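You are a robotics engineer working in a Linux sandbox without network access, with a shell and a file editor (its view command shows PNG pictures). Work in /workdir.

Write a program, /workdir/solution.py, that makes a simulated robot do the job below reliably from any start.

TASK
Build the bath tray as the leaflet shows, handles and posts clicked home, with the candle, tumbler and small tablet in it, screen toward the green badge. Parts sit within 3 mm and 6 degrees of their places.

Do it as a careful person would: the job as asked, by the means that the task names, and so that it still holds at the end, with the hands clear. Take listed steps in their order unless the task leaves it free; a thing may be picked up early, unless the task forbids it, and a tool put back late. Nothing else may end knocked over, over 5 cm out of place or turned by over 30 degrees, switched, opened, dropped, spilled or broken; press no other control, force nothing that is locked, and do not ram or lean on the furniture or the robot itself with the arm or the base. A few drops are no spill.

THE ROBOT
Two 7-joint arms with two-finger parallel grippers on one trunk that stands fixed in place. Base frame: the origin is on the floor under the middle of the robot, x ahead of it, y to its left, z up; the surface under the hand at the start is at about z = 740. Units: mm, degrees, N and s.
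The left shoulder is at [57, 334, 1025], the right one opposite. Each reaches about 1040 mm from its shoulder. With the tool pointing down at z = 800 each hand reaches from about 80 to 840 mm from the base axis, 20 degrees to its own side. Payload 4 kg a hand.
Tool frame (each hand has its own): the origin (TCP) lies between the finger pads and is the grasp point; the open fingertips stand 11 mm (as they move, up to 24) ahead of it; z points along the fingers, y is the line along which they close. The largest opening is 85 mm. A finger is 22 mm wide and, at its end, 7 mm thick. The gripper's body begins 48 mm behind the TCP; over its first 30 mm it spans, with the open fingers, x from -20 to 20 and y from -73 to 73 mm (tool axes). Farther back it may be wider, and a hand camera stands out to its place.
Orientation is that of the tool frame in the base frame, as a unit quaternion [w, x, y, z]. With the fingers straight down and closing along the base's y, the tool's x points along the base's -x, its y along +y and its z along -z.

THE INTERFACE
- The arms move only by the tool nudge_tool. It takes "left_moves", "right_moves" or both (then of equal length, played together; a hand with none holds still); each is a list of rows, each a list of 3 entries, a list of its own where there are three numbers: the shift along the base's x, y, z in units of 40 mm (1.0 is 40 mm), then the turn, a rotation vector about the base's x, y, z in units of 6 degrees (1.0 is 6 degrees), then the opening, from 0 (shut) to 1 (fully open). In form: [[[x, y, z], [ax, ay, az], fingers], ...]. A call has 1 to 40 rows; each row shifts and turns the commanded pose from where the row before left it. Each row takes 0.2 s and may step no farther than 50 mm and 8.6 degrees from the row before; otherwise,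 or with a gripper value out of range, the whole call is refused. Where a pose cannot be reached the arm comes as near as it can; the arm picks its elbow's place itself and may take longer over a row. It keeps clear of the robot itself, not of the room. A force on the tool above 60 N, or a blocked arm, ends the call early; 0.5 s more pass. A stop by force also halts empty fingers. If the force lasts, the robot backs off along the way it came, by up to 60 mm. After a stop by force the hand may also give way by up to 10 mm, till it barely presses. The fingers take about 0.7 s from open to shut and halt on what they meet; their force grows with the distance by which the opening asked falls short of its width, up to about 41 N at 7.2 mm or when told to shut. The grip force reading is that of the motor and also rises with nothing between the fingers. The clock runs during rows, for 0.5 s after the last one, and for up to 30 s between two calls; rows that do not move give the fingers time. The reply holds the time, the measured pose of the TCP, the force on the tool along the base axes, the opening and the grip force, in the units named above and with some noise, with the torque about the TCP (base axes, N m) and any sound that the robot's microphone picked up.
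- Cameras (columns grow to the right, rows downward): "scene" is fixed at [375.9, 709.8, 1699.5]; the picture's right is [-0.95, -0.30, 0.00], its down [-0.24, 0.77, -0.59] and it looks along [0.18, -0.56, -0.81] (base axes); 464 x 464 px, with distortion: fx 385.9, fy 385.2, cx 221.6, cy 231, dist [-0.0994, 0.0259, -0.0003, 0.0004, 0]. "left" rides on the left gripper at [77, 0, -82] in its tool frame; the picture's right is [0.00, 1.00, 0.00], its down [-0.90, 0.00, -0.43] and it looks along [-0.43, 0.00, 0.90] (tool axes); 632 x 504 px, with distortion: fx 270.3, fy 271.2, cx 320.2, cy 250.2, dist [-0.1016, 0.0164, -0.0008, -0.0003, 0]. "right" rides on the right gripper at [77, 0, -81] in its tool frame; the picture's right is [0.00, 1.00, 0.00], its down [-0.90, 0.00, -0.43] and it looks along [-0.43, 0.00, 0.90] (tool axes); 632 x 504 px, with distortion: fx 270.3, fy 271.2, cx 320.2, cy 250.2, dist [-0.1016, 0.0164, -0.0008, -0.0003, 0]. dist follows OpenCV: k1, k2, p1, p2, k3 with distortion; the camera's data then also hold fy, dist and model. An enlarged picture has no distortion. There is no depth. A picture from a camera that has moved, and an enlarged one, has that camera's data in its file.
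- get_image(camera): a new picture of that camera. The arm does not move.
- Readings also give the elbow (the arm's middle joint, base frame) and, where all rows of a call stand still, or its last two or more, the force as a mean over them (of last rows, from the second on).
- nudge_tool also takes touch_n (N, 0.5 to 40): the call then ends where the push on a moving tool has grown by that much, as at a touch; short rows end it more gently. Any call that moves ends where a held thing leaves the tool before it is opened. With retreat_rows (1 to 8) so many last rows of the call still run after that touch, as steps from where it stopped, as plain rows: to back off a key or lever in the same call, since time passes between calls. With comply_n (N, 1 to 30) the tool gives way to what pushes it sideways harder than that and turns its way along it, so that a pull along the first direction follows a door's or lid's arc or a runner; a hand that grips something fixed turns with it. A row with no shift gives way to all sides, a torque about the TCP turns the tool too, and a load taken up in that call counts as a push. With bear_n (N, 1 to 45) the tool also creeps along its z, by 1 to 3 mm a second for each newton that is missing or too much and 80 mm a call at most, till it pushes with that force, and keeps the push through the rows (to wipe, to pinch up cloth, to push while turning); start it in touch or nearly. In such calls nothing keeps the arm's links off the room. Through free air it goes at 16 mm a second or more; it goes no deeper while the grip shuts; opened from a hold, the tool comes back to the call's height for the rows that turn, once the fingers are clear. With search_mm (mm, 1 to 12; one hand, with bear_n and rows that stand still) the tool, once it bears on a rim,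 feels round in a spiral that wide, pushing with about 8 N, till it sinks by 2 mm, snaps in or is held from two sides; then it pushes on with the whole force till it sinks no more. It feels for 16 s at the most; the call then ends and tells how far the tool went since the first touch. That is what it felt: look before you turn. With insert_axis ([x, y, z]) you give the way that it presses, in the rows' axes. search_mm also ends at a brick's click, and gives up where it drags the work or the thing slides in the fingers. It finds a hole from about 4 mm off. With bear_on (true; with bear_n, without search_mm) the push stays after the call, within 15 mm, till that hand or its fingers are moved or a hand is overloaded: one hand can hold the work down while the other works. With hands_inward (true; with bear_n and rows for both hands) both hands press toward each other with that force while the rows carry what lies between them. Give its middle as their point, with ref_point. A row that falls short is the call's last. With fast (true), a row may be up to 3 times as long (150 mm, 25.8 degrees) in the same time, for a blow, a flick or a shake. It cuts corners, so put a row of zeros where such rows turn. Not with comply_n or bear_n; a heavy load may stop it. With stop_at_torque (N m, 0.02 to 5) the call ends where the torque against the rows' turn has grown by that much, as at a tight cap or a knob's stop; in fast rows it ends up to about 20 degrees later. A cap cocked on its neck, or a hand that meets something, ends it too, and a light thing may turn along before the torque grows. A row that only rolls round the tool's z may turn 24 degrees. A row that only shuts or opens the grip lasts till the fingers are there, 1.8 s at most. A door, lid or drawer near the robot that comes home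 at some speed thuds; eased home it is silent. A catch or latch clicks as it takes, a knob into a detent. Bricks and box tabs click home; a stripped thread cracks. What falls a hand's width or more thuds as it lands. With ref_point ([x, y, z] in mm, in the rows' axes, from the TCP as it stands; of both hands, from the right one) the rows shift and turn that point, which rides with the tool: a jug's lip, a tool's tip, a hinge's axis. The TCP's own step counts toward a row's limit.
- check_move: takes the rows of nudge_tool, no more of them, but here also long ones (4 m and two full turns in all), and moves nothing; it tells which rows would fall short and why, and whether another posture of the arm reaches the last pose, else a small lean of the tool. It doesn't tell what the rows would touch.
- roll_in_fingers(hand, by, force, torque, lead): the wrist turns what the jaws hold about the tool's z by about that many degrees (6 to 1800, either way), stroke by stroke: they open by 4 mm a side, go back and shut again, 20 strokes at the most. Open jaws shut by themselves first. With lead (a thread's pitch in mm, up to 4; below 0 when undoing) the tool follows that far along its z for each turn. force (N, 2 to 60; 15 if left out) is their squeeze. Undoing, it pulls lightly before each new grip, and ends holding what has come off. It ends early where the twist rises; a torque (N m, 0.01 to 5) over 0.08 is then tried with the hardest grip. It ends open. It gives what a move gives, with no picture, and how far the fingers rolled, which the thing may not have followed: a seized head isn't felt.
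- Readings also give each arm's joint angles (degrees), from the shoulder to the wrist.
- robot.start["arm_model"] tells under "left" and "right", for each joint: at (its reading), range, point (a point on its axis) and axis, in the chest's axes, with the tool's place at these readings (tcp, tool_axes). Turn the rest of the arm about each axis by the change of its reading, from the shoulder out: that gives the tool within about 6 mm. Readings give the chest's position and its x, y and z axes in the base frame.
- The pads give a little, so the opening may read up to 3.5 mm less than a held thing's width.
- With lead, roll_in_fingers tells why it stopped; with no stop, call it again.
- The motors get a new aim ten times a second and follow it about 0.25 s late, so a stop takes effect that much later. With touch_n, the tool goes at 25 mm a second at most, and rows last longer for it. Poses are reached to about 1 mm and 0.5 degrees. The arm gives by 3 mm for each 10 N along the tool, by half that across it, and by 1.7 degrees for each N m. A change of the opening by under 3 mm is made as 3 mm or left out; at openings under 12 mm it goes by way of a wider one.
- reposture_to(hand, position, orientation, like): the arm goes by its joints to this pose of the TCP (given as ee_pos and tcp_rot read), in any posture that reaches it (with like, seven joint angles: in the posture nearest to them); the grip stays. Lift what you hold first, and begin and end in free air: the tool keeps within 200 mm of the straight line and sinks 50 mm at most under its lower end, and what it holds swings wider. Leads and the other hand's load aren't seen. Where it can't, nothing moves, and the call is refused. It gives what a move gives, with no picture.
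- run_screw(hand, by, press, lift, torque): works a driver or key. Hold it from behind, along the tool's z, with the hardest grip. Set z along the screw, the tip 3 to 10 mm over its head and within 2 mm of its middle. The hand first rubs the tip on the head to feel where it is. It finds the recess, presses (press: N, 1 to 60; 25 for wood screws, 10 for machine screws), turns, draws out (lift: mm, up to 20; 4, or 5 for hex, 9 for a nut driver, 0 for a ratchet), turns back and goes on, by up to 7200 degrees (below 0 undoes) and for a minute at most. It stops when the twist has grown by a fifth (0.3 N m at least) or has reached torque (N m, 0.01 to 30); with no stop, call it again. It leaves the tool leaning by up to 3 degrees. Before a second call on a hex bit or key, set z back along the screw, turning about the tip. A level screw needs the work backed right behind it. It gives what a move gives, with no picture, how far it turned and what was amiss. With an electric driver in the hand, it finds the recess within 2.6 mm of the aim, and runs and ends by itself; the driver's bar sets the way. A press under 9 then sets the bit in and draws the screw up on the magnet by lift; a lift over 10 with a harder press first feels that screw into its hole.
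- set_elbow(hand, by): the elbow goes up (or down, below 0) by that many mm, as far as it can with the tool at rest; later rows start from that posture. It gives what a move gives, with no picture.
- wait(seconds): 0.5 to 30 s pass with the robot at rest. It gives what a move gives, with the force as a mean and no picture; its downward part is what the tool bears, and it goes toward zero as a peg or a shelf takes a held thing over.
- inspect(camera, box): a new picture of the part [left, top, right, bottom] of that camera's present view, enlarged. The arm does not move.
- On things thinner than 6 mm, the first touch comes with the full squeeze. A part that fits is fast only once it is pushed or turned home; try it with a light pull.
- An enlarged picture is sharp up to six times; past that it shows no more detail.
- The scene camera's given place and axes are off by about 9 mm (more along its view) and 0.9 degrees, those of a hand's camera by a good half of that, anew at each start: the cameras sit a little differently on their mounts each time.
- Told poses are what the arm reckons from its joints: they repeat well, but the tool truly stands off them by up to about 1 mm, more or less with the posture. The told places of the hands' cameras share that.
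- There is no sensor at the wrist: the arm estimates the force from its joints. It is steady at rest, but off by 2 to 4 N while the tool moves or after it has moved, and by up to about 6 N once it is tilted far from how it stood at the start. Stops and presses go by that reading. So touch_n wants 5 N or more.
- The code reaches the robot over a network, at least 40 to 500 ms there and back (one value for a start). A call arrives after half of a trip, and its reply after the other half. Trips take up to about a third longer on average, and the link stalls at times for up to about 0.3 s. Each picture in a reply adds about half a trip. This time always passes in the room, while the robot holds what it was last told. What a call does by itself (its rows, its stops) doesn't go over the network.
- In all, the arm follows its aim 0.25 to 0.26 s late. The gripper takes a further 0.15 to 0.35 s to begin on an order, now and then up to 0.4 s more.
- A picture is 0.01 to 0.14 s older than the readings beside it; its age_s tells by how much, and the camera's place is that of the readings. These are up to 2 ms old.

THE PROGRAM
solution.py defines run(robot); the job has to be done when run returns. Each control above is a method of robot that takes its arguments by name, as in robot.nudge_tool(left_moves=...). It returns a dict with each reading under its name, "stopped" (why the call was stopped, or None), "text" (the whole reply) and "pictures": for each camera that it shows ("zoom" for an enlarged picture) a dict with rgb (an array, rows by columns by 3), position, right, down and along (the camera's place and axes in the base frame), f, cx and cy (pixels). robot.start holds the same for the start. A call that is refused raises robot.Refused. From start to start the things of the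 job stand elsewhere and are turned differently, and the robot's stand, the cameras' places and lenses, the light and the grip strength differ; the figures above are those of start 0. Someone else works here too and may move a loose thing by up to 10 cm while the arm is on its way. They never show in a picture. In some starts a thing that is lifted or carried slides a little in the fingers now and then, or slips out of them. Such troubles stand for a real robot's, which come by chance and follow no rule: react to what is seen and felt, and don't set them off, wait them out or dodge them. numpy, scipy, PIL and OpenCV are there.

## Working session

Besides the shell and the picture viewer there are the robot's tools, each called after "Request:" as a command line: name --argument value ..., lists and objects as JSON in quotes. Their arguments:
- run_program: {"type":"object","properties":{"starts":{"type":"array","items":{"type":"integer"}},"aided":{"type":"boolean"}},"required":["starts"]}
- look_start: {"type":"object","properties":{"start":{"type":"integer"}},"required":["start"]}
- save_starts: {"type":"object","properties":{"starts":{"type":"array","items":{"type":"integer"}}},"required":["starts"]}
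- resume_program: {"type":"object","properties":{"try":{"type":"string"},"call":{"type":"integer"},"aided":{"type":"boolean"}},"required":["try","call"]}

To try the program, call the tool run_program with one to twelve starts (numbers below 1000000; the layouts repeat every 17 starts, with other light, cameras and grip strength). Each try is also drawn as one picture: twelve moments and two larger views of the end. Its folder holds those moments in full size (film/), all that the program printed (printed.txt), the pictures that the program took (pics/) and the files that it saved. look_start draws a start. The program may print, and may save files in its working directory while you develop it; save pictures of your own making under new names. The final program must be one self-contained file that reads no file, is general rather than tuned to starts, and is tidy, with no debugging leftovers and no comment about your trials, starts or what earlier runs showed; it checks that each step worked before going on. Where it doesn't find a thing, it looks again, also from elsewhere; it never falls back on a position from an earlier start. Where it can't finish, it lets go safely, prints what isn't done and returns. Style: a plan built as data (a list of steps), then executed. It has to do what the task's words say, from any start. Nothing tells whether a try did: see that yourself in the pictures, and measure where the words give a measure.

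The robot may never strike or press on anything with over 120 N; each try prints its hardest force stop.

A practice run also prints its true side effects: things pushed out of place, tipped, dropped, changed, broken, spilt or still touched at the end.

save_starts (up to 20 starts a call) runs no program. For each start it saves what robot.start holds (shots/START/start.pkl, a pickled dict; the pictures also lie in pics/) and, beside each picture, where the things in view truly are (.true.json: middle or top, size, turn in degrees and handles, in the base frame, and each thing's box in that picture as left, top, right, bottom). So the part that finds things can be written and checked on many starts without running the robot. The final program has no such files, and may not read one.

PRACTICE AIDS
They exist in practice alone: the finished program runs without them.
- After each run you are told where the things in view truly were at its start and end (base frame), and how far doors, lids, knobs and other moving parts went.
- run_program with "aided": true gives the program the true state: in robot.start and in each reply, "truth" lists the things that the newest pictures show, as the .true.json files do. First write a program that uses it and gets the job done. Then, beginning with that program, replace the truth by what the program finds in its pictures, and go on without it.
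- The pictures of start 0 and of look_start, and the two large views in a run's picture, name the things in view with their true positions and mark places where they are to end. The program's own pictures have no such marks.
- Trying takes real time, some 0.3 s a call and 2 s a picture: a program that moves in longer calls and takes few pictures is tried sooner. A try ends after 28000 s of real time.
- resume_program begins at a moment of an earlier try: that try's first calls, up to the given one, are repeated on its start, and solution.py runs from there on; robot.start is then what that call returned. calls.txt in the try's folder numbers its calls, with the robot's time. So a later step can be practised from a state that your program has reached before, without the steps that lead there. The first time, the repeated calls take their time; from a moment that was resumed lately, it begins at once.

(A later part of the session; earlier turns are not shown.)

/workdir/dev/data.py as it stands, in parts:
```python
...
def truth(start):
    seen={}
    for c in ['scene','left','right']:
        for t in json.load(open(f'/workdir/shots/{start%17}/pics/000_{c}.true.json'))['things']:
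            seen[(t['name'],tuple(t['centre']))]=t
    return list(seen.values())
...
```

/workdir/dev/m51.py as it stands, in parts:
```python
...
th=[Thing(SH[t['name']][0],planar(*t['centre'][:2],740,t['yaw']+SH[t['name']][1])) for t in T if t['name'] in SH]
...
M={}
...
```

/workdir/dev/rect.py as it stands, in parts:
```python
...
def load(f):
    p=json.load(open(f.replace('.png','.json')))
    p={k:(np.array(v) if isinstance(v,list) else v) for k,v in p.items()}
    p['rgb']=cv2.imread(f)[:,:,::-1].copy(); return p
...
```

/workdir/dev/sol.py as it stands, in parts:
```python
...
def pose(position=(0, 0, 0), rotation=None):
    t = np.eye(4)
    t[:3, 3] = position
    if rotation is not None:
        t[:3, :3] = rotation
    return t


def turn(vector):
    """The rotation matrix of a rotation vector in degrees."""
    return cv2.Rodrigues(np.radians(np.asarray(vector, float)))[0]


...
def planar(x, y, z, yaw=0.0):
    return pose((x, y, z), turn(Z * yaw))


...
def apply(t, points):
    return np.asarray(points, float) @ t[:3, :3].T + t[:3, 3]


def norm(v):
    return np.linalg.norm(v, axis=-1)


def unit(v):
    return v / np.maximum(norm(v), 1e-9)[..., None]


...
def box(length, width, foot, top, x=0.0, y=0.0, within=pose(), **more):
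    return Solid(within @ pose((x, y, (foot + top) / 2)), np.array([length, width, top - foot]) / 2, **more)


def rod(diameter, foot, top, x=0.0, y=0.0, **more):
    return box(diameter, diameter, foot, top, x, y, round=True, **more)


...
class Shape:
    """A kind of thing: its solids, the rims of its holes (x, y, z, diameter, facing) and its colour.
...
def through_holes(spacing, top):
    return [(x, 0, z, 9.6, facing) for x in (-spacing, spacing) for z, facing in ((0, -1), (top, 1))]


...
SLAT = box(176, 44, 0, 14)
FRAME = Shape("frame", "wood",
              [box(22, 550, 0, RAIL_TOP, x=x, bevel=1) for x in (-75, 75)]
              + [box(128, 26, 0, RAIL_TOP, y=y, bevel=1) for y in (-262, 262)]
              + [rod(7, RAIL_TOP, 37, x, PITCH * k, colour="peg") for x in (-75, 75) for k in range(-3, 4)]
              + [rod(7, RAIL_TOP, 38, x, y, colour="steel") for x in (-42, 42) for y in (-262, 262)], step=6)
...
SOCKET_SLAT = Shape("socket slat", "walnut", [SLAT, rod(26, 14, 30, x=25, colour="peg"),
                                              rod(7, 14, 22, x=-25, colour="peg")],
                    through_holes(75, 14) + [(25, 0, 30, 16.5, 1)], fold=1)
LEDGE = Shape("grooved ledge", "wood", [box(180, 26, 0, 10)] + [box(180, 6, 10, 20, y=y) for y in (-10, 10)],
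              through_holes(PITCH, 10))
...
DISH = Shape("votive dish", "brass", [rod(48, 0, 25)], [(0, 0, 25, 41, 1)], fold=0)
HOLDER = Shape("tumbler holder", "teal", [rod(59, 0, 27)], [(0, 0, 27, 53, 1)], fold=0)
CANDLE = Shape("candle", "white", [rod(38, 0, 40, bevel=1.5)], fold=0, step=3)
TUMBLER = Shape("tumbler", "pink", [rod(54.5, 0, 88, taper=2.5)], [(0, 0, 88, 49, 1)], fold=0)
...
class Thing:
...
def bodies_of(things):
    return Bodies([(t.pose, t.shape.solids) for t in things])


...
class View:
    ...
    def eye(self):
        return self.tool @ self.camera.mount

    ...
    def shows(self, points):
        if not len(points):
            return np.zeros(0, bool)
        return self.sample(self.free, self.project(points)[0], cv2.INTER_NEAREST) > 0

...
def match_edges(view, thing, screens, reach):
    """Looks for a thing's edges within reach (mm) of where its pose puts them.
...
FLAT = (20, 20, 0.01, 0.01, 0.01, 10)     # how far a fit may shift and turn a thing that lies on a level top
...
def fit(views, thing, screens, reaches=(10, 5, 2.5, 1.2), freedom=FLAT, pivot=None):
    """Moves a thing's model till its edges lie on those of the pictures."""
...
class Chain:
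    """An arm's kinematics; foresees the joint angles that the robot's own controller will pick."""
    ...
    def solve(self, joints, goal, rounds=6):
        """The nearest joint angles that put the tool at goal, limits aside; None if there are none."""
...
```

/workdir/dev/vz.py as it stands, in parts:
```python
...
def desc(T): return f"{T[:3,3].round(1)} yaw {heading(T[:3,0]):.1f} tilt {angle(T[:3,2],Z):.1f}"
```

```bash
cd /workdir && cat src/c_vision.py src/d_arm.py
```

```text
# ---------------------------------------------------------------- seeing


@dataclass(eq=False)
class Thing:
    shape: Shape
    pose: np.ndarray

    @property
    def middle(self):
        return apply(self.pose, self.shape.middle)


def bodies_of(things):
    return Bodies([(t.pose, t.shape.solids) for t in things])


def ramp(value, low, high):
    return np.clip((value - low) / (high - low), 0, 1)


def camera_pose(picture):
    axes = np.column_stack([picture["right"], picture["down"], picture["along"]])
    return pose(picture["position"], Rotation.from_matrix(axes).as_matrix())


class Camera:
    """A hand camera: its place on the tool, as told and as measured, and the tint that it gives to the table."""

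    def __init__(self, picture, tool):
        self.told = inverse(tool) @ camera_pose(picture)
        self.mount = self.told
        self.size = picture["rgb"].shape[1::-1]
        self.matrix = self.matrix_of(picture)
        self.distortion = np.asarray(picture.get("dist", np.zeros(5)), float)
        tint = -np.diff(np.log(cv2.blur(picture["rgb"][:self.size[1] // 2].astype(np.float32), (5, 5)) + 8), axis=2)
        counts, a, b = np.histogram2d(*tint.reshape(-1, 2).T, bins=50, range=[(-0.2, 0.2)] * 2)
        i, j = np.unravel_index(cv2.blur(counts, (3, 3)).argmax(), counts.shape)
        self.tint = np.array([a[i], b[j]], np.float32) + 0.004

    @staticmethod
    def matrix_of(picture):
        return np.array([[picture["f"], 0, picture["cx"]], [0, picture.get("fy", picture["f"]), picture["cy"]], [0, 0, 1]])


class View:
    """A hand camera's picture, free of distortion, with the gripper masked out."""

    def __init__(self, picture, camera, width):
        self.camera = camera
        self.tool = camera_pose(picture) @ inverse(camera.told)
        self.rgb = picture["rgb"].astype(np.float32)
        self.matrix = camera.matrix_of(picture)
        self.free = np.pad(np.ones(np.array(self.rgb.shape[:2]) - 4, np.uint8), 2)
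        if "dist" in picture:
            margin = 40
            straight = self.matrix + margin * np.outer(X + Y, Z)
            maps = cv2.initUndistortRectifyMap(self.matrix, np.asarray(picture["dist"], float), None, straight,
                                               tuple(n + 2 * margin for n in camera.size), cv2.CV_32FC1)
            self.rgb = cv2.remap(self.rgb, *maps, cv2.INTER_CUBIC, borderMode=cv2.BORDER_REPLICATE).clip(0, 255)
            self.free, self.matrix = cv2.remap(self.free, *maps, cv2.INTER_NEAREST), straight
        self.rgb = cv2.GaussianBlur(self.rgb, (0, 0), 0.6)
        self.free[self.cover([(self.tool, hand_solids(width))], 1.5 if camera.mount is not camera.told else 6) > 0] = 0
        self.colours = {}

    @property
    def eye(self):
        return self.tool @ self.camera.mount

    def project(self, points):
        """Pixel places and depths."""
        local = apply(inverse(self.eye), points)
        depth = np.maximum(local[..., 2:], 1.0)
        return local[..., :2] / depth * self.matrix.diagonal()[:2] + self.matrix[:2, 2], depth[..., 0]

    @staticmethod
    def sample(image, pixels, way=cv2.INTER_LINEAR):
        grid = pixels.clip(-9, 9000).astype(np.float32).reshape(len(pixels), -1, 2)
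        return cv2.remap(image, grid, None, way).reshape(pixels.shape[:-1] + image.shape[2:])

    def shows(self, points):
        if not len(points):
            return np.zeros(0, bool)
        return self.sample(self.free, self.project(points)[0], cv2.INTER_NEAREST) > 0

    def cover(self, placed, grow=0.0):
        """A mask of the pixels that solids take up."""
        mask = np.zeros(self.rgb.shape[:2], np.uint8)
        for t, solids in placed:
            for solid in solids:
                pixels, depth = self.project(apply(t, solid.corners(grow)))
                if depth.max() > 1:
                    cv2.fillConvexPoly(mask, cv2.convexHull(pixels.clip(-3e4, 3e4).round().astype(np.int32)), 1)
        return mask

    def colour(self, name):
        """For each pixel, how well it goes with a material, from 0 to 1."""
        if not self.colours:
            logs = np.log(self.rgb + 8)
            red, yellow = np.moveaxis(-np.diff(logs, axis=2) - self.camera.tint, 2, 0)
            hue, vivid, light = np.degrees(np.arctan2(yellow, red)), np.hypot(red, yellow), logs.mean(2)
            grey = (vivid < 0.035) & (self.free > 0) & (light > 4.3)
            light = light - (np.median(light[grey]) if grey.mean() > 0.03 else 4.9)

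            def tinted(low, high, least=0.12):
                return ramp(hue, low - 3, low + 3) * ramp(hue, high + 3, high - 3) * ramp(vivid, least, least + 0.08)

            self.colours = {
                "wood": tinted(51, 80), "walnut": tinted(18, 50, 0.08), "brass": tinted(64, 105), "pink": tinted(-22, 12),
                "teal": ramp(-red, 0.1, 0.2) * ramp(yellow, 0.25, 0.15), "green": ramp(-red, 0.1, 0.2) * ramp(yellow, 0.15, 0.25),
                "screen": tinted(-150, -35, 0.08), "black": ramp(light, -0.25, -0.55) * ramp(vivid, 0.2, 0.12),
                "white": ramp(light, 0.15, 0.35) * ramp(vivid, 0.18, 0.12), "steel": ramp(vivid, 0.3, 0.15),
                "table": ramp(vivid, 0.06, 0.03) * ramp(light, -0.7, -0.5)}
        return self.colours[name]


def match_edges(view, thing, screens, reach):
    """Looks for a thing's edges within reach (mm) of where its pose puts them.

    Gives for each edge point its place, the direction across the edge, how far off the edge was found,
    how clear it was, and the size of a pixel there.
    """
    eye = view.eye[:3, 3]
    at, out, outline = thing.shape.seen_edges(apply(inverse(thing.pose), eye))
    at, out = apply(thing.pose, at), out @ thing.pose[:3, :3].T
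    keep = view.shows(at + 1.5 * out) & view.shows(at - 1.5 * out) & (outline | (reach < 4))
    keep[keep] = ~screens.hide(at[keep] + 2 * unit(eye - at[keep]), eye, 0.5)
    if keep.sum() < 3:
        return None
    at, out, outline = at[keep], out[keep], outline[keep]
    along = unit(np.cross(out, eye - at))
    pixel = 0.1 / norm(view.project(at + 0.1 * out)[0] - view.project(at)[0])
    span = np.maximum(reach, 2.5 * pixel)
    step = np.maximum(span / 10, 0.5 * pixel)
    offsets = np.arange(-15, 16) * step[:, None]
    lines = at[:, None] + offsets[..., None] * out[:, None]
    pixels = view.project(lines)[0]
    profile = sum(view.sample(view.rgb, view.project(lines + (side * pixel[:, None] * along)[:, None])[0])
                  for side in (-1.5, 0, 1.5)) / 3
    slope = norm(np.roll(profile, -1, 1) - np.roll(profile, 1, 1))
    free = view.sample(view.free, pixels, cv2.INTER_NEAREST)
    peak = (slope >= np.roll(slope, 1, 1)) & (slope > np.roll(slope, -1, 1)) & (np.abs(offsets) <= span[:, None] + 1e-6)
    contrast = slope * np.clip(1.5 * pixel / step, 1, 3)[:, None] / (profile.mean(2) + 30)
    clear = peak * np.roll(free, 2, 1) * np.roll(free, -2, 1) * contrast ** 2 / (contrast ** 2 + 0.15 ** 2)
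    if thing.shape.colour not in ("steel", "screen"):
        own = view.sample(view.colour(thing.shape.colour), pixels)
        inner, outer = (sum(np.roll(own, side * k, 1) for k in (2, 3, 4)) / 3 for side in (1, -1))
        clear *= np.where(outline[:, None], (0.25 + 0.75 * inner) * (1 - 0.55 * outer), 0.7)
    best = (clear * (1 + 0.2 * np.sqrt(contrast)) * np.exp(-0.5 * (offsets / span[:, None]) ** 2)).argmax(1).clip(1, 29)
    row = np.arange(len(at))
    before, here, after = (slope[row, best + k] for k in (-1, 0, 1))
    fine = np.clip(0.5 * (after - before) / np.maximum(2 * here - before - after, 1e-6), -0.5, 0.5)
    return at, out, offsets[row, best] + fine * step, clear[row, best], pixel


def robust_step(rows, off, clear, pixel, reach, stiffness, pull):
    """Least squares that gives less and less heed to edges that disagree. Gives the step and its information."""
    step = np.zeros(rows.shape[1])
    for share in (1.0, 0.7, 0.5, 0.35, 0.25, 0.2):
        scale = np.maximum(share * reach, 0.6 * pixel)
        weight = clear / (1 + ((off - rows @ step) / scale) ** 2) ** 2 / (0.5 ** 2 + pixel ** 2 + (0.15 * reach) ** 2)
        information = rows.T @ (rows * weight[:, None]) + np.diag(stiffness)
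        step = np.linalg.solve(information, rows.T @ (weight * off) + stiffness * pull)
    return step, information


def nudged(t, pivot, step):
    """Pose t shifted and turned by six numbers given in the axes of the pivot."""
    return pivot @ pose(step[:3], turn(step[3:])) @ inverse(pivot) @ t


def motion_rows(at, out, pivot):
    axes = pivot[:3, :3]
    return np.hstack([out @ axes, np.radians(np.cross(at - pivot[:3, 3], out) @ axes)])


FLAT = (20, 20, 0.01, 0.01, 0.01, 10)     # how far a fit may shift and turn a thing that lies on a level top


@dataclass
class Fit:
    pose: np.ndarray
    support: float = 0.0      # the share of the edges in view that were found in their place
    count: int = 0            # edge points in view
    doubt: float = 99.0       # how ill the pictures fix its middle, mm


def fit(views, thing, screens, reaches=(10, 5, 2.5, 1.2), freedom=FLAT, pivot=None):
    """Moves a thing's model till its edges lie on those of the pictures."""
    pivot = pose(thing.middle) if pivot is None else pivot
    total, stiffness = np.zeros(6), 1 / np.square(freedom)
    trial = Thing(thing.shape, thing.pose)
    views = [v for v in views if v.shows(apply(thing.pose, thing.shape.points[::3])).any()]
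    for reach in reaches:
        found = [m for m in (match_edges(v, trial, screens, reach) for v in views) if m]
        if not found:
            return Fit(thing.pose)
        at, out, off, clear, pixel = (np.concatenate(column) for column in zip(*found))
        rows = motion_rows(at, out, shifted(pivot, pivot[:3, :3] @ total[:3]))
        step, information = robust_step(rows, off, clear, pixel, reach, stiffness, -total)
        total += step
        trial.pose = nudged(thing.pose, pivot, total)
    agree = ramp(clear, 0.03, 0.2) * (np.abs(off - rows @ step) < np.maximum(0.6, 0.9 * pixel))
    return Fit(trial.pose, agree.mean(), len(at), np.sqrt(np.linalg.eigvalsh(np.linalg.inv(information)[:3, :3]).max()))


def calibrate(camera, views, things):
    """Finds the camera's true place on the tool from views of things that lie flat on the table."""
    stiffness = 1 / np.square(np.r_[6, 6, 6, 0.7, 0.7, 0.7, np.tile(FLAT, len(things))])
    total = np.zeros(len(stiffness))
    for reach in (16, 12, 8, 5, 3, 2, 1.5):
        rows, found = [], []
        for (k, thing), view in product(enumerate(things), views):
            match = match_edges(view, thing, bodies_of(t for t in things if t is not thing), reach)
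            if match:
                block = np.zeros((len(match[0]), len(stiffness)))
                block[:, :6] = -motion_rows(*match[:2], view.eye)
                block[:, 6 * k + 6:6 * k + 12] = motion_rows(*match[:2], pose(thing.middle))
                rows.append(block)
                found.append(match[2:])
        step, _ = robust_step(np.vstack(rows), *(np.concatenate(c) for c in zip(*found)), reach, stiffness, -total)
        total += step
        camera.mount = camera.mount @ pose(step[:3], turn(step[3:6]))
        for thing, move in zip(things, step[6:].reshape(-1, 6)):
            thing.pose = nudged(thing.pose, pose(thing.middle), move)


CELL = 3.0
WORKTOP = ((240, 990), (-780, 840))


def propose(views, shape, rest, known, area=WORKTOP, count=3):
    """Poses at which a shape, resting in a given way, would fill patches of its colour that no known thing explains."""
    xs, ys = (np.arange(low, high, CELL) for low, high in area)
    ground = np.stack(np.meshgrid(xs, ys, [0.0], indexing="ij"), -1)[:, :, 0]
    heights = apply(rest, shape.corners)[:, 2]
    levels = heights.min() + np.ptp(heights) * np.array([0.2, 0.85] if np.ptp(heights) > 24 else [0.45])
    filled, seen = np.zeros((2, len(levels)) + ground.shape[:2], np.float32)
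    for view in views:
        unexplained = (view.free * (1 - view.cover([(t.pose, t.shape.solids) for t in known], 2))).astype(np.float32)
        for k, level in enumerate(levels):
            pixels = view.project(ground + Z * level)[0]
            weight = view.sample(unexplained, pixels) * unit(view.eye[:3, 3] - ground - Z * level)[..., 2] ** 4
            filled[k] += weight * view.sample(view.colour(shape.colour), pixels)
            seen[k] += weight
    maps = filled / (seen + 0.05)
    n = int(shape.radius / CELL) + 5
    patch = np.stack(np.meshgrid(*[np.arange(-n, n + 1) * CELL] * 2, [0.0], indexing="ij"), -1).reshape(-1, 3)
    stamps = []
    for level in levels:
        inside = shape.bodies.distance(apply(inverse(rest), patch + Z * level)).reshape(2 * n + 1, -1) <= 0
        away = cv2.distanceTransform((~inside).astype(np.uint8), cv2.DIST_L2, 5) * CELL
        stamps.append([inside, (away > 3.5) & (away < 11)])
    stamps = np.array(stamps, np.float32)
    stamps = stamps[:, 0] / stamps[:, 0].sum() - stamps[:, 1] / stamps[:, 1].sum()
    upright = abs(rest[2, 2]) > 0.99
    yaws = [0.0] if upright and not shape.fold else np.arange(0, 360 / (shape.fold if upright else 1), 400 / shape.radius)
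    best, best_yaw = np.full(ground.shape[:2], -1.0), np.zeros(ground.shape[:2])
    for yaw in yaws:
        spin = cv2.getRotationMatrix2D((n, n), yaw, 1)
        score = sum(cv2.filter2D(m, -1, cv2.warpAffine(s, spin, s.shape), borderType=cv2.BORDER_CONSTANT)
                    for m, s in zip(maps, stamps))
        best_yaw[score > best] = yaw
        best = np.maximum(best, score)
    proposals = []
    for _ in range(count):
        i, j = np.unravel_index(best.argmax(), best.shape)
        if best[i, j] > 0.15:
            proposals.append((best[i, j], planar(xs[i], ys[j], 0, best_yaw[i, j]) @ rest))
        best[norm(ground - ground[i, j]) < 36] = -1
    return proposals


# ---------------------------------------------------------------- arms


class Chain:
    """An arm's kinematics; foresees the joint angles that the robot's own controller will pick."""

    def __init__(self, start, side):
        model = start["arm_model"][side]
        self.chest = pose(start["chest position"], np.array(start["chest axes"]).T)
        self.at = np.array(model["at"])
        self.points = np.array(model["point"])
        self.axes = unit(np.array(model["axis"]))
        self.tool = pose(model["tcp"], Rotation.from_matrix(np.array(model["tool_axes"]).T).as_matrix())
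        self.low, self.high = np.array(model["range"]).T + np.array([[5, 5, 5, 12, 5, 4, 6], [-5, -5, -5, -2, -5, -4, -6]])
        self.shoulder = apply(self.chest, self.points[1])
        self.sign = 1 if side == "left" else -1

    def forward(self, joints):
        """The tool's pose and the joints' points and axes."""
        rotation, shift = self.chest[:3, :3], self.chest[:3, 3]
        points, axes = [], []
        for point, axis, change in zip(self.points, self.axes, joints - self.at):
            points.append(rotation @ point + shift)
            axes.append(rotation @ axis)
            rotation = rotation @ turn(axis * change)
            shift = points[-1] - rotation @ point
        return pose(shift, rotation) @ self.tool, np.array(points), np.array(axes)

    def solve(self, joints, goal, rounds=6):
        """The nearest joint angles that put the tool at goal, limits aside; None if there are none."""
        for _ in range(rounds):
            tool, points, axes = self.forward(joints)
            error = np.r_[(goal - tool)[:3, 3] / 300, cv2.Rodrigues(goal[:3, :3] @ tool[:3, :3].T)[0].ravel()]
            if norm(error) < 0.003:
                return joints
            jacobian = np.vstack([np.cross(axes, tool[:3, 3] - points).T / 300, axes.T])
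            change = np.degrees(jacobian.T @ np.linalg.solve(jacobian @ jacobian.T + 1e-4 * np.eye(6), error))
            joints = joints + change * min(1, 20 / np.abs(change).max())
        return None

    def allows(self, joints):
        if joints is None or (joints < self.low).any() or (joints > self.high).any():
            return False
        return self.forward(joints)[1][3, 2] > self.shoulder[2] + 60

    def follow(self, joints, path):
        """The joint angles at the end of a path of tool poses; None if a limit is met on the way."""
        for goal in path:
            joints = self.solve(joints, goal)
            if not self.allows(joints):
                return None
        return joints

    def posture(self, goal):
        """Joint angles for a tool pose with the elbow high; None if the pose is out of reach."""
        wrist = goal[:3, 3] - 310 * goal[:3, 2] - self.shoulder
        if not 255 < norm(wrist) < 730:
            return None
        joints = np.array([-self.sign * heading(wrist), 35, 0, 85, 0, 60, 0.0])
        tool = self.forward(joints)[0]
        roll = heading(goal[:3, 1]) - heading(tool[:3, 1])
        joints[6] = (180 - self.sign * roll) % 360 - 180
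        for between in glide(self.forward(joints)[0], goal, step=80, turn_step=20):
            joints = self.solve(joints, between, 10)
            if joints is None:
                return None
        joints = (joints + 180) % 360 - 180
        return joints if self.allows(joints) else None


class Trouble(Exception):
    """A step did not go as planned."""


class Arm:
    """One arm with its gripper and hand camera."""

    def __init__(self, robot, side):
        self.robot, self.side = robot, side
        self.chain = Chain(robot.start, side)
        self.sign = self.chain.sign
        self.opening = 85.0
        self.note(robot.start)
        self.aim = self.tool
        self.camera = Camera(robot.start["pictures"][side], self.tool)
        self.sounds = []

    def note(self, reply):
        w, x, y, z = reply[self.side + "_tcp_rot"]
        self.tool = pose(reply[self.side + "_ee_pos"], Rotation.from_quat([x, y, z, w]).as_matrix())
        self.joints = np.array(reply[self.side + "_joint angles"])
        self.force = np.array(reply[self.side + "_force"])
        self.width = reply[self.side + "_width"]
        self.reply = reply

    def play(self, path, opening=None, rest=0, **options):
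        """Runs through tool poses, a row each. Returns why the robot stopped early, or None."""
        if opening is not None:
            self.opening = float(np.clip(opening, 0, 85))
        path = list(path) or [self.aim]
        path += path[-1:] * rest
        for first in range(0, len(path), 40):
            rows = []
            for goal in path[first:first + 40]:
                rows.append([((goal - self.aim)[:3, 3] / 40).tolist(), (turn_between(self.aim, goal) / 6).tolist(),
                             self.opening / 85])
                self.aim = goal
            reply = self.robot.nudge_tool(**{self.side + "_moves": rows}, **options)
            self.note(reply)
            stop = reply["stopped"] or ("out of reach" if "out of reach" in reply["text"] else None)
            if stop:
                self.aim = self.tool
                return stop
        return None

    def reposture(self, goal):
        x, y, z, w = Rotation.from_matrix(goal[:3, :3]).as_quat()
        self.note(self.robot.reposture_to(hand=self.side, position=goal[:3, 3].tolist(), orientation=[w, x, y, z],
                                          like=self.chain.posture(goal).tolist()))
        self.aim = goal


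def tool_down(x, y, z, camera_heading):
    """A tool pose with the fingers down and the camera on the side of the given heading."""
    return pose((x, y, z), turn(Z * camera_heading) @ turn(X * 180))
```

View /workdir/dev/m.png

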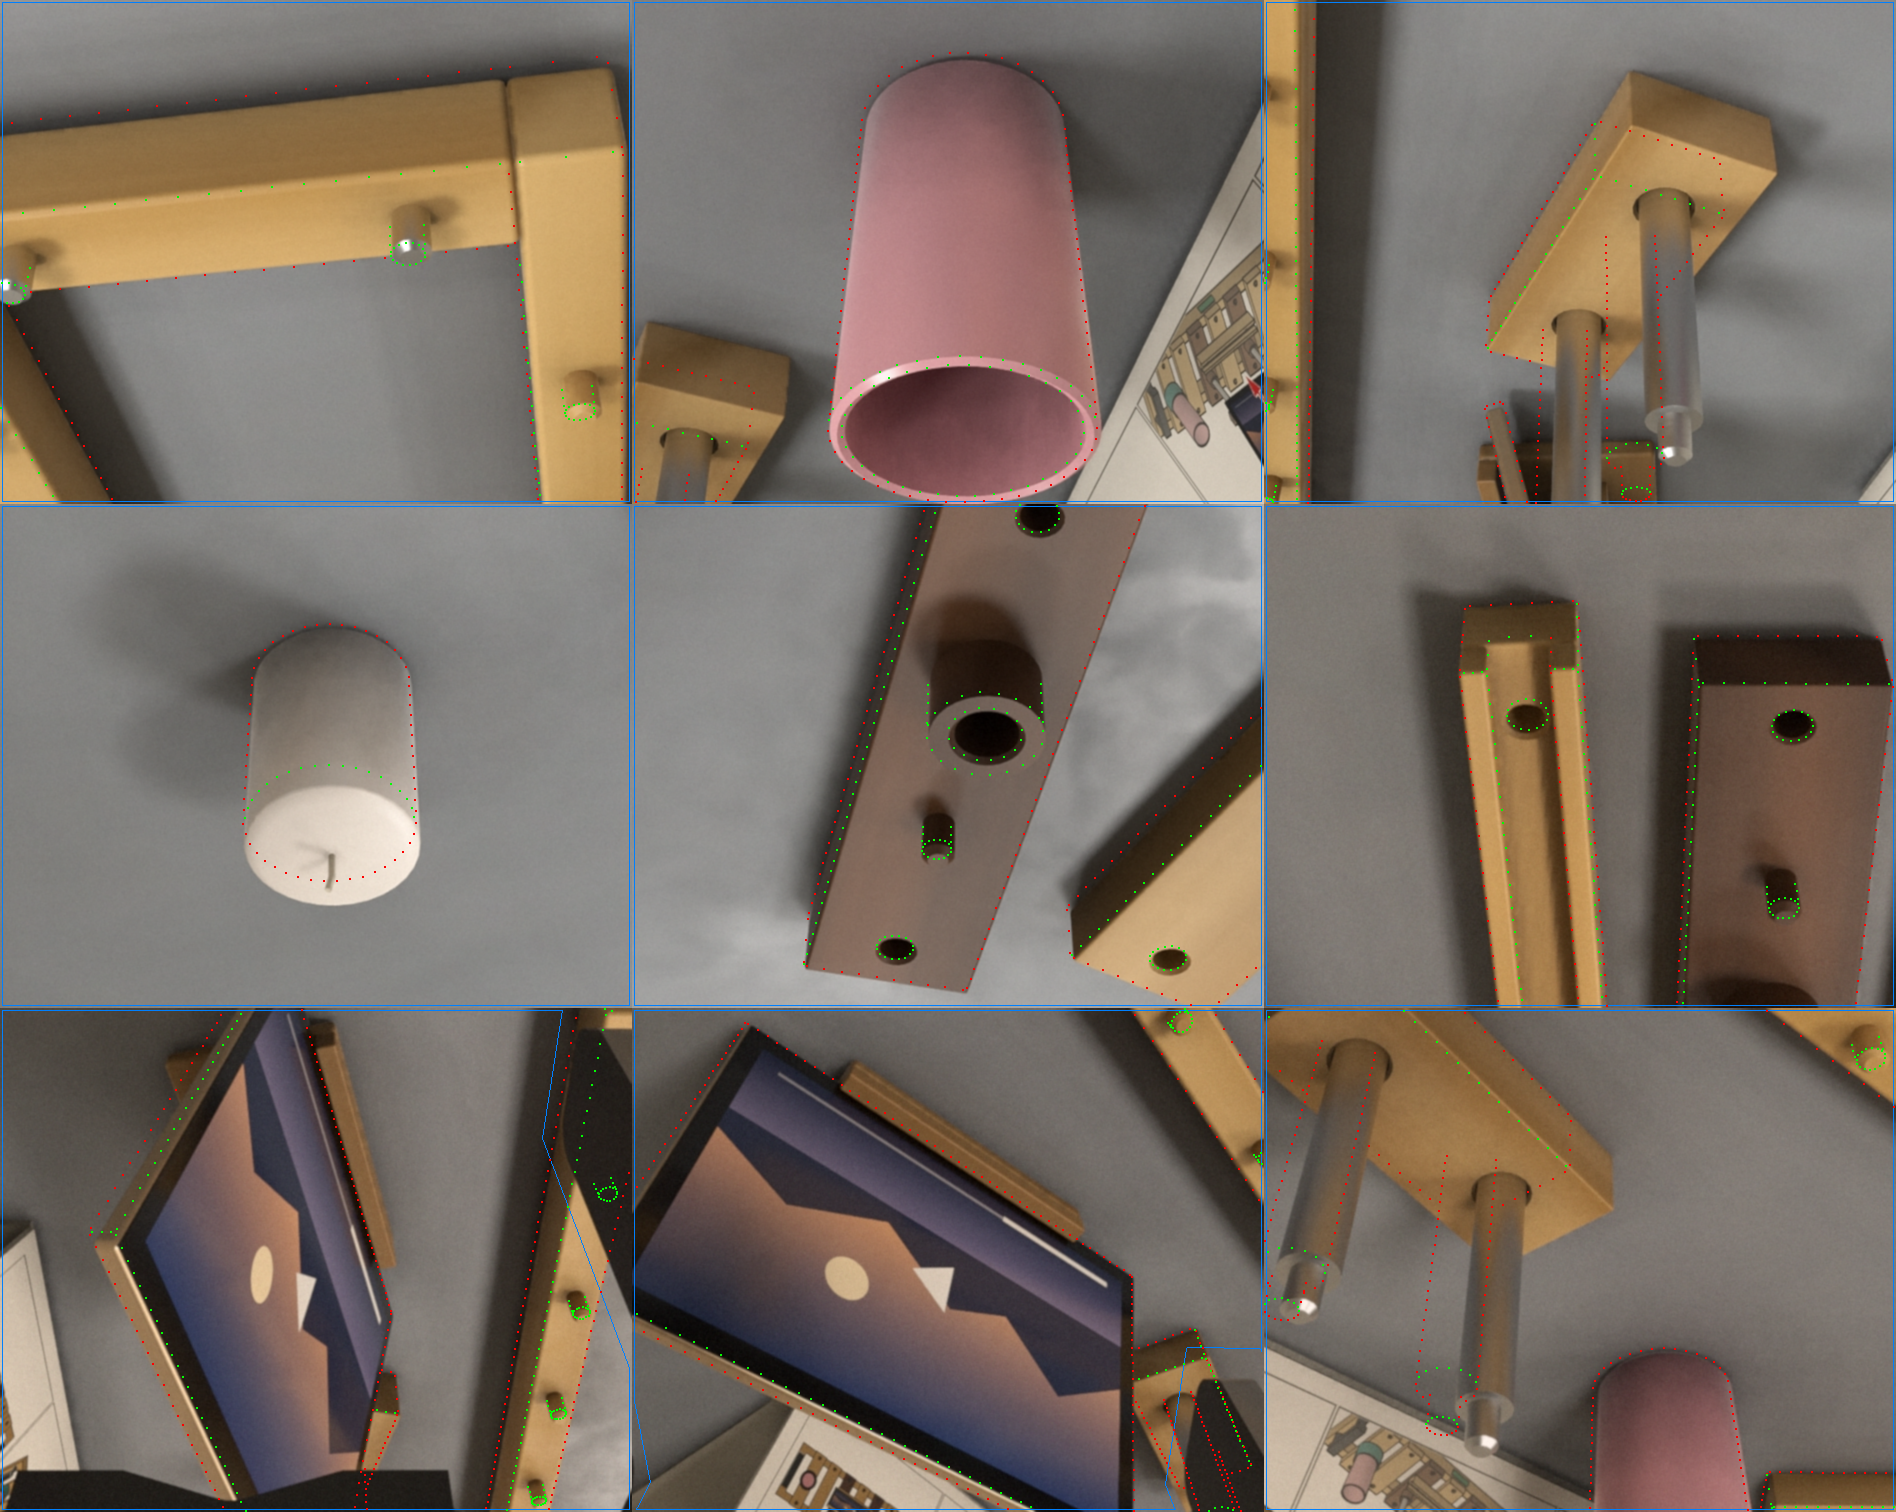

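```bash
cd /workdir && cat dev/m51.py dev/t2.py dev/vz.py dev/data.py dev/t1.py dev/t_survey.py dev/build.sh
```

```text
from vz import *
s,d,pics=[x for x in surveys() if x[0]==51][0]
C=cams(d); V=[View(p,C[h],85) for h,p in pics]; T=truth(s)
SH={'bath tray frame':(FRAME,90),'peg slat':(PEG_SLAT,90),'plain slat':(PLAIN_SLAT,90),'socket slat':(SOCKET_SLAT,90),'back bar':(BAR,0),'grooved ledge':(LEDGE,0),'votive dish':(DISH,0),'tumbler holder':(HOLDER,0),'votive candle':(CANDLE,0),'tumbler':(TUMBLER,0)}
th=[Thing(SH[t['name']][0],planar(*t['centre'][:2],740,t['yaw']+SH[t['name']][1])) for t in T if t['name'] in SH]
for h in C: calibrate(C[h],[v for v in V if v.camera is C[h]],[t for t in th if t.shape in (FRAME,PLAIN_SLAT,PEG_SLAT)])
V=[View(p,C[h],85) for h,p in pics]
M={}
for k,f,h in [('frame','009_start51/pics/006','left'),('tumbler','009_start51/pics/009','left'),('posts','009_start51/pics/011','left'),('dish','009_start51/pics/014','left'),('holder','009_start51/pics/016','left'),('candle','010_start51/pics/006','left'),('socket','010_start51/pics/009','left'),('peg','010_start51/pics/011','left'),('hs','010_start51/pics/015','right'),('h85','010_start51/pics/018','right'),('h44','010_start51/pics/020','right'),('h14','010_start51/pics/024','right'),('ledge','010_start51/pics/029','right'),('tside','010_start51/pics/031','right'),('tfront','010_start51/pics/034','right'),('posts2','010_start51/pics/036','right')]:
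    M[k]=View(load(f'/workdir/runs/{f}_zoom.png'),C[h],85)
from m51 import *
tab=Thing(TABLET,pose((728,-178,814),turn(Z*-76)@turn(X*-16))@pose((0,0,-67.5)))
bl=Thing(BLOCK,propose(V,BLOCK,BLOCK.resting(np.eye(3)),th,area=((620,800),(-50,150)))[0][1])
th+=[tab,bl]
for t in th:
    f=fit(V,t,bodies_of(o for o in th if o is not t),freedom=(9,9,9,3,3,5) if t is tab else FLAT); t.pose=f.pose
    print(t.shape.name,desc(f.pose),round(f.support,2),f.count,round(f.doubt,2))
th+=[Thing(POST,bl.pose@pose((x,0,4))) for x in (-25,25)]
mont([draw(M[k],th) for k in ['frame','tumbler','posts','candle','socket','ledge','tside','tfront','posts2']],'m.png',3)
import sys; sys.path.insert(0,'/workdir/dev')
from data import *; from sol import *; from mont import mont
import time
NOM=pose((77,0,-81),np.array([[0,1,0],[-0.9031,0,-0.4294],[-0.4294,0,0.9031]]).T); NOM[:3,:3]=Rotation.from_matrix(NOM[:3,:3]).as_matrix()
def cams(d):
    out={}
    for s in ('left','right'):
        p=load(f'{d}/pics/000_{s}.png'); out[s]=Camera(p,camera_pose(p)@inverse(NOM))
    return out
def draw(view,things,scale=1,hide=True,mask=True):
    im=cv2.resize(view.rgb[:,:,::-1].astype(np.uint8),None,fx=scale,fy=scale,interpolation=cv2.INTER_CUBIC)
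    if mask:
        c,_=cv2.findContours(cv2.resize(view.free,None,fx=scale,fy=scale),cv2.RETR_LIST,cv2.CHAIN_APPROX_SIMPLE); cv2.drawContours(im,c,-1,(255,128,0),1)
    eye=view.eye[:3,3]
    for t in things:
        at,out,ol=t.shape.seen_edges(apply(inverse(t.pose),eye)); at=apply(t.pose,at)
        k=~bodies_of(o for o in things if o is not t).hide(at+2*unit(eye-at),eye,.5) if hide else np.ones(len(at),bool)
        for u,o in zip(view.project(at[k])[0],ol[k]):
            x,y=np.round((u+.5)*scale-.5).astype(int)
            if 0<=x<im.shape[1]-1 and 0<=y<im.shape[0]-1: im[y:y+2,x:x+2]=(0,0,255) if o else (0,255,0)
    return im
def desc(T): return f"{T[:3,3].round(1)} yaw {heading(T[:3,0]):.1f} tilt {angle(T[:3,2],Z):.1f}"
import numpy as np, cv2, json, glob, re, sys
sys.path.insert(0,'/workdir/dev')
from rect import load
def truth(start):
    seen={}
    for c in ['scene','left','right']:
        for t in json.load(open(f'/workdir/shots/{start%17}/pics/000_{c}.true.json'))['things']:
            seen[(t['name'],tuple(t['centre']))]=t
    return list(seen.values())
def surveys():
    for d in sorted(glob.glob('/workdir/runs/00[78]_*')):
        s=int(d.split('start')[1])
        yield s,d,[(f.split('_')[-1][:-4],load(f)) for f in sorted(glob.glob(d+'/pics/*t.png')) if '/000_' not in f]
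from vz import *
for s,d,pics in surveys():
    t0=time.time()
    C=cams(d); V=[View(p,C[h],85) for h,p in pics]; T=truth(s)
    pr=propose(V,FRAME,FRAME.resting(np.eye(3)),[],count=2)
    fr=Thing(FRAME,pr[0][1]); t1=time.time()
    sl=propose(V,PLAIN_SLAT,PLAIN_SLAT.resting(np.eye(3)),[fr],count=8)
    print(s,[round(p[0],2) for p in pr],[round(p[0],2) for p in sl],[(t['centre'],t['yaw']) for t in T if 'frame' in t['name']])
    for h in C:
        th=[Thing(FRAME,fr.pose)]+[Thing(PLAIN_SLAT,p) for sc,p in sl[:5]]
        vs=[v for v in V if v.camera is C[h]]
        calibrate(C[h],vs,th); D=inverse(C[h].told)@C[h].mount
        f=fit(vs,th[0],bodies_of(th[1:]),reaches=(2,1.2),freedom=(9,9,9,.01,.01,9))
        print('   ',h,D[:3,3].round(1),turn_between(np.eye(4),D).round(2),desc(th[0].pose),round(f.pose[2,3],1),round(f.support,2),C[h].tint.round(2))
    print('   time',round(t1-t0,1),round(time.time()-t1,1))
    if s==51: break
def run(robot):
    arms=[Arm(robot,s) for s in ('left','right')]
    F=open('o.txt','w')
    def rep(a,tag): print(tag,a.side,a.joints.round(),(a.tool-a.aim)[:3,3].round(1),a.reply['t'],a.reply['stopped'],[l for l in a.reply['text'].split('\n') if not l.startswith(('left_','right_','chest','t:')) and 'allow a turn' not in l],file=F,flush=True)
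    for a in arms:
        try:
            a.reposture(tool_down(540,a.sign*500,1040,a.sign*90)); rep(a,'repost')
        except robot.Refused as e:
            print('REFUSED',a.side,e); print('REFUSED',e,file=F)
    for a in arms:
        s=a.sign
        for x,y,h in [(540,500,90),(600,500,0),(540,500,-90),(540,150,-90),(600,150,0),(540,150,90)]:
            a.play(glide(a.aim,tool_down(x,s*y,1040,s*h)),rest=1); rep(a,'go')
            robot.get_image(camera=a.side)
        robot.inspect(camera=a.side,box=[158,10,474,262])
        if s==1:
            a.play(glide(a.aim,pose((600,150,1040),turn(-Y*45)@tool_down(0,0,0,0)[:3,:3]))); rep(a,'leaf')
            robot.inspect(camera=a.side,box=[130,0,510,260])
        a.play(glide(a.aim,tool_down(480,s*500,1040,0)))
#!/bin/bash
cd /workdir; cat src/*.py > dev/sol.py; cp dev/sol.py solution.py; for t in "$@"; do cat dev/$t >> solution.py; done; python3 -m py_compile solution.py
```

```bash
cd /workdir/dev && cat >> vz.py <<'E'
def ray(v,u):
    d=np.array([(u[0]-v.matrix[0,2])/v.matrix[0,0],(u[1]-v.matrix[1,2])/v.matrix[1,1],1]); return v.eye[:3,3],unit(v.eye[:3,:3]@d)
def tri(*obs):
    A=np.zeros((3,3));b=np.zeros(3);R=[ray(v,u) for v,u in obs]
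    for o,d in R: P=np.eye(3)-np.outer(d,d);A+=P;b+=P@o
    p=np.linalg.solve(A,b); return p.round(1),[round(float(norm(np.cross(p-o,d))),2) for o,d in R]
def onz(v,u,z):
    o,d=ray(v,u); return (o+d*(z-o[2])/d[2]).round(1)
E
cat > t3.py <<'E'
from m51 import *
a,b=M['posts'],M['posts2']
print('tipA',tri((a,(412,455)),(b,(218,438))))
print('shA',tri((a,(409,420)),(b,(221,400))))
print('holeA',tri((a,(399,208)),(b,(237,184))))
print('holeB',tri((a,(314,326)),(b,(95,54))))
print('corner',tri((a,(365,133)),(b,(349,201))))
z=tri((a,(399,208)),(b,(237,184)))[0][2]
for u in [(365,133),(512,172),(224,350)]: print(onz(a,u,z))
for u in [(368,70),(506,118)]: print(onz(a,u,740))
a,b=M['tside'],M['tfront']
print('lip end',tri((a,(322,36)),(b,(210,72))), onz(a,(332,18),740), onz(b,(222,54),740), onz(b,(451,216),740), onz(a,(395,258),740))
print('tab corner', tri((a,(391,309)),(b,(501,269))))
E
python3 t3.py; grep -l "rest post" ../shots/*/pics/*.true.json | head; python3 - <<'E'
import json,glob
seen={}
for f in glob.glob('/workdir/shots/*/pics/*.true.json')+glob.glob('/workdir/runs/*/pics/*.true.json'):
    for t in json.load(open(f))['things']: seen.setdefault(t['name'],t)
for k,t in seen.items(): print(t)
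E
```

```text
tipA (array([720.9,  46.8, 840.7]), [0.77, 0.77])
shA (array([720.6,  46.6, 831.1]), [0.76, 0.76])
holeA (array([720.6,  46.3, 762. ]), [0.79, 0.79])
holeB (array([706.5, -12.3, 762.1]), [0.94, 0.94])
corner (array([704.7,  74.4, 763.3]), [1.32, 1.32])
[706.2  72.2 762. ]
[748.   65.2 762. ]
[680.8 -31.7 762. ]
[706.8  74.6 740. ]
[748.7  64.4 740. ]
lip end (array([ 717.9, -241.7,  757. ]), [0.02, 0.02]) [ 713.7 -238.7  740. ] [ 715.  -240.5  740. ] [ 687.8 -118.   740. ] [ 682.3 -105.6  740. ]
tab corner (array([683.9, -85.5, 751.1]), [0.38, 0.38])
{'name': 'bath tray frame', 'centre': [545.0, 100.0, 759.0], 'size': [550.0, 172.0, 39.0], 'yaw': -90.0, 'tilt': 0, 'foot_top_z': [740.0, 779.0], 'box': [160, 192, 326, 321]}
{'name': 'peg slat', 'centre': [465.0, 548.0, 751.0], 'size': [44.0, 176.0, 23.0], 'yaw': -1.0, 'tilt': 0, 'foot_top_z': [740.0, 763.0], 'box': [117, 336, 195, 407]}
{'name': 'plain slat', 'centre': [470.0, -320.0, 747.0], 'size': [44.0, 176.0, 14.0], 'yaw': 7.0, 'tilt': 0, 'foot_top_z': [740.0, 754.0], 'box': [326, 180, 356, 211]}
{'name': 'socket slat', 'centre': [593.0, 535.0, 755.0], 'size': [44.0, 176.0, 30.0], 'yaw': -1.0, 'tilt': 0, 'foot_top_z': [740.0, 770.0], 'box': [81, 304, 157, 367]}
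{'name': 'back bar', 'centre': [788.0, -322.0, 747.0], 'size': [180.0, 20.0, 14.0], 'yaw': 102.0, 'tilt': 0, 'foot_top_z': [740.0, 754.0], 'box': [267, 154, 275, 165]}
{'name': 'grooved ledge', 'centre': [646.0, -338.0, 750.0], 'size': [180.0, 26.0, 20.0], 'yaw': -93.0, 'tilt': 0, 'foot_top_z': [740.0, 760.0], 'box': [282, 163, 316, 188]}
{'name': 'votive dish', 'centre': [413.0, 201.0, 753.0], 'size': [48.0, 48.0, 25.0], 'yaw': 0.0, 'tilt': 0, 'foot_top_z': [740.0, 765.0], 'box': [262, 276, 283, 296]}
{'name': 'tumbler holder', 'centre': [402.0, 127.0, 754.0], 'size': [59.0, 59.0, 27.0], 'yaw': 0.0, 'tilt': 0, 'foot_top_z': [740.0, 767.0], 'box': [279, 261, 303, 284]}
{'name': 'votive candle', 'centre': [714.0, 549.0, 763.0], 'size': [38.0, 38.0, 46.0], 'yaw': 65.0, 'tilt': 0, 'foot_top_z': [740.0, 786.0], 'box': [71, 295, 91, 320]}
{'name': 'tumbler', 'centre': [724.0, 452.0, 784.0], 'size': [55.0, 54.0, 88.0], 'yaw': 16.0, 'tilt': 0, 'foot_top_z': [740.0, 828.0], 'box': [95, 256, 122, 296]}
{'name': 'small tablet', 'centre': [733.0, -115.0, 814.0], 'size': [200.0, 7.0, 135.0], 'yaw': -110.0, 'tilt': 16, 'foot_top_z': [748.0, 880.0], 'box': [217, 149, 271, 204]}
{'name': 'tray handle', 'centre': [369.0, 325.0, 751.0], 'size': [22.0, 112.0, 33.0], 'yaw': 123.0, 'tilt': 90, 'foot_top_z': [740.0, 762.0], 'box': [233, 315, 283, 335]}
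```

```bash
cd /workdir/dev && cat > t4.py <<'E'
from m51 import *
A=V+list(M.values())
def score(t,others,views):
    s=0;n=0
    for v in views:
        m=match_edges(v,t,others,2.0)
        if m:
            at,out,off,clear,pixel=m; w=1/(pixel+0.25)**2
            s+=(w*clear*np.exp(-0.5*(off/np.maximum(0.5,0.8*pixel))**2)).sum(); n+=w.sum()
    return s/n
def tune(make,p,T,skip,flat=FLAT):
    others=bodies_of(o for o in th if o not in skip); p=dict(p)
    views=[v for v in A if v.shows(apply(T,make(**p).points)).any()]
    for st in (1,.5,.25):
        T=fit(views,Thing(make(**p),T),others,reaches=(3,2,1.2),freedom=flat).pose
        for k in p:
            best=score(Thing(make(**p),T),others,views)
            for d in (st,-st):
                while True:
                    q=dict(p);q[k]+=d; s=score(Thing(make(**q),T),others,views)
                    if s>best: best,p=s,q
                    else: break
    print(make(**p).name,p,desc(T),round(best,3),flush=True); return Thing(make(**p),T)
get=lambda s:[t for t in th if t.shape is s]
tune(lambda top,L,W,peg,pin:Shape("frame","wood",[box(W,L,0,top,x=x,bevel=1) for x in (-75,75)]+[box(150-W,L-524,0,top,y=y,bevel=1) for y in (-262,262)]+[rod(7,top,peg,x,66*k,colour='p') for x in (-75,75) for k in range(-3,4)]+[rod(7,top,pin,x,y,colour='p') for x in (-42,42) for y in (-262,262)],step=6),dict(top=26,L=550,W=22,peg=36,pin=36),get(FRAME)[0].pose,get(FRAME))
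b=tune(lambda L,W,H:Shape("block","wood",[box(L,W,0,H,bevel=1)],[(x,0,H,17,1) for x in (-30,30)]),dict(L=108,W=42,H=22),planar(713.5,17,740,76.5),[])
th.append(b)
for x in (-30,30): tune(lambda D,sh,d,top:Shape("post","steel",[rod(D,0,sh),rod(d,sh,top)],fold=0),dict(D=14,sh=84,d=7,top=93),b.pose@pose((x,0,7)),[])
for t in get(SOCKET_SLAT): tune(lambda D,H,h,i:Shape("socket","walnut",[SLAT,rod(D,14,H,x=25,colour='p'),rod(7,14,h,x=-25,colour='p')],through_holes(75,14)+[(25,0,H,i,1)]),dict(D=26,H=29,h=23,i=16.5),t.pose,[t])
t=get(LEDGE)[0]; tune(lambda fl,g:Shape("ledge","wood",[box(180,26,0,fl)]+[box(180,(26-g)/2,fl,20,y=y*(26+g)/4) for y in (-1,1)],through_holes(66,fl)),dict(fl=12,g=14),t.pose,[t])
t=get(TUMBLER)[0]; tune(lambda D,H,ta,i:Shape("t","pink",[rod(D,0,H,taper=ta)],[(0,0,H,i,1)],fold=0),dict(D=54.5,H=88,ta=2.5,i=49),t.pose,[t])
t=get(CANDLE)[0]; tune(lambda D,H:Shape("c","white",[rod(D,0,H)],fold=0),dict(D=38,H=45),t.pose,[t])
t=get(DISH)[0]; tune(lambda D,H,i:Shape("d","brass",[rod(D,0,H)],[(0,0,H,i,1)],fold=0),dict(D=48,H=25,i=41),t.pose,[t])
t=get(HOLDER)[0]; tune(lambda D,H,i:Shape("h","teal",[rod(D,0,H)],[(0,0,H,i,1)],fold=0),dict(D=59,H=27,i=53),t.pose,[t])
E
time python3 t4.py
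```

```text
frame {'top': 27.5, 'L': 550.25, 'W': 23, 'peg': 38, 'pin': 38.25} [534.9  12.3 740. ] yaw -0.7 tilt 0.0 0.345
block {'L': 110.0, 'W': 42, 'H': 22.25} [713.2  16.9 740. ] yaw 76.3 tilt 0.0 0.323
post {'D': 14, 'sh': 82.75, 'd': 8.25, 'top': 92.5} [707.1 -11.4 747. ] yaw 76.3 tilt 0.0 0.558
post {'D': 13.75, 'sh': 85.25, 'd': 8, 'top': 92.75} [721.1  47.2 747. ] yaw 76.3 tilt 0.0 0.569
socket {'D': 25.75, 'H': 31.0, 'h': 23.25, 'i': 16.0} [569.7 496.2 740. ] yaw -72.7 tilt 0.0 0.415
socket {'D': 25.75, 'H': 29.75, 'h': 22.5, 'i': 14.0} [ 544.6 -398.2  740. ] yaw 90.1 tilt 0.0 0.492
ledge {'fl': 11.5, 'g': 14.25} [ 601.7 -406.2  740. ] yaw -86.3 tilt 0.0 0.523
t {'D': 55.0, 'H': 88.25, 'ta': 3.5, 'i': 48.75} [782.8 167.3 740. ] yaw 50.0 tilt 0.0 0.513
c {'D': 38, 'H': 45.25} [694.5 487.4 740. ] yaw -7.0 tilt 0.0 0.376
d {'D': 48, 'H': 25.5, 'i': 41.25} [382.4  60.5 740. ] yaw -21.0 tilt 0.0 0.426
h {'D': 59, 'H': 27, 'i': 53} [380.  -57.3 740. ] yaw -132.0 tilt 0.0 0.58
real	0m32.559s
user	0m33.729s
sys	0m0.652s
```

```bash
cd /workdir/dev && cat > t5.py <<'E'
from vz import *
import pickle
st=pickle.load(open('/workdir/shots/0/start.pkl','rb')); print(st['arm_model']['left'])
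for s in range(17):
    st=pickle.load(open(f'/workdir/shots/{s}/start.pkl','rb')); SH=[Chain(st,h).shoulder for h in ('left','right')]
    out=[]
    for t in truth(s):
        n=t['name'];c=np.array(t['centre'])
        if 'slat' in n or n in('back bar','grooved ledge'):
            yaw=t['yaw']+(90 if 'slat' in n else 0); T=planar(c[0],c[1],765,yaw)
            f=lambda ps,rs,xs:min(norm(apply(T@pose((x,0,0),turn(X*r)@turn(Y*p)),(0,0,310))-S) for S in SH for p in ps for r in rs for x in xs)
            d=f([0],[0],[0])
            if d>725: out.append(f"{n.split()[0]} {d:.0f}/p30 {f([-30,-15,0,15,30],[0],[-40,0,40]):.0f}/p50 {f([-50,-30,-15,0,15,30,50],[0],[-40,0,40]):.0f}/r10 {f([-30,-15,0,15,30],[-10,10],[-40,0,40]):.0f}")
        if 'tablet' in n:
            T=pose(c,turn(Z*t['yaw'])@turn(X*-16))@pose((0,0,-67.5))
            f=lambda ps,r:min(norm(apply(T@pose(rotation=turn(X*r))@pose((0,0,130),turn(Y*p)),(0,0,310))-S) for S in SH for p in ps)
            out.append(f"TAB {f([-45,-30,-15,0,15,30,45],0):.0f} up {f([0],16):.0f} {f([-45,-30,-15,0,15,30,45],16):.0f}")
    print(s,'; '.join(out))
E
python3 t5.py
```

```text
{'at': [-37.13, 35.17, -64.84, 88.49, 32.35, 77.03, 149.01], 'range': [[-175.0, 175.0], [-126.0, 126.0], [-175.0, 175.0], [2.0, 145.0], [-175.0, 175.0], [-117.0, 117.0], [-175.0, 175.0]], 'point': [[60.0, 330.0, -128.4], [56.8, 334.3, 0.0], [149.5, 412.5, 172.0], [244.0, 480.6, 347.3], [416.0, 370.9, 304.1], [504.4, 317.5, 280.4], [504.4, 317.3, 112.9]], 'axis': [[0.0, 0.0, -1.0], [-0.6036, 0.7973, 0.0], [0.4592, 0.3477, 0.8174], [0.3333, 0.7856, -0.5214], [0.8352, -0.5026, -0.2233], [0.5156, 0.8568, 0.0002], [0.0011, -0.0004, -1.0]], 'slides': [False, False, False, False, False, False, False], 'tcp': [504.6, 317.2, -29.1], 'tool_axes': [[-1.0, 0.0009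, -0.0011], [0.0009, 1.0, -0.0004], [0.0011, -0.0004, -1.0]]}
0 TAB 750 up 687 677
1 back 779/p30 772/p50 772/r10 721; TAB 656 up 641 562
2 back 808/p30 618/p50 543/r10 606; TAB 729 up 722 636
3 back 726/p30 711/p50 711/r10 660; TAB 670 up 709 582
4 grooved 759/p30 755/p50 755/r10 703; TAB 703 up 660 609
5 socket 826/p30 745/p50 727/r10 700; TAB 776 up 782 684
6 socket 813/p30 774/p50 773/r10 728; TAB 687 up 703 596
7 TAB 751 up 693 665
8 back 752/p30 555/p50 477/r10 556; TAB 733 up 724 639
9 grooved 756/p30 749/p50 749/r10 698; TAB 745 up 654 648
10 TAB 724 up 677 630
11 back 760/p30 576/p50 505/r10 559; TAB 677 up 612 584
12 back 772/p30 624/p50 573/r10 591; TAB 710 up 708 617
13 back 745/p30 738/p50 738/r10 687; TAB 687 up 679 594
14 back 727/p30 619/p50 591/r10 578; TAB 625 up 646 534
15 TAB 718 up 725 626
16 TAB 709 up 684 635
```

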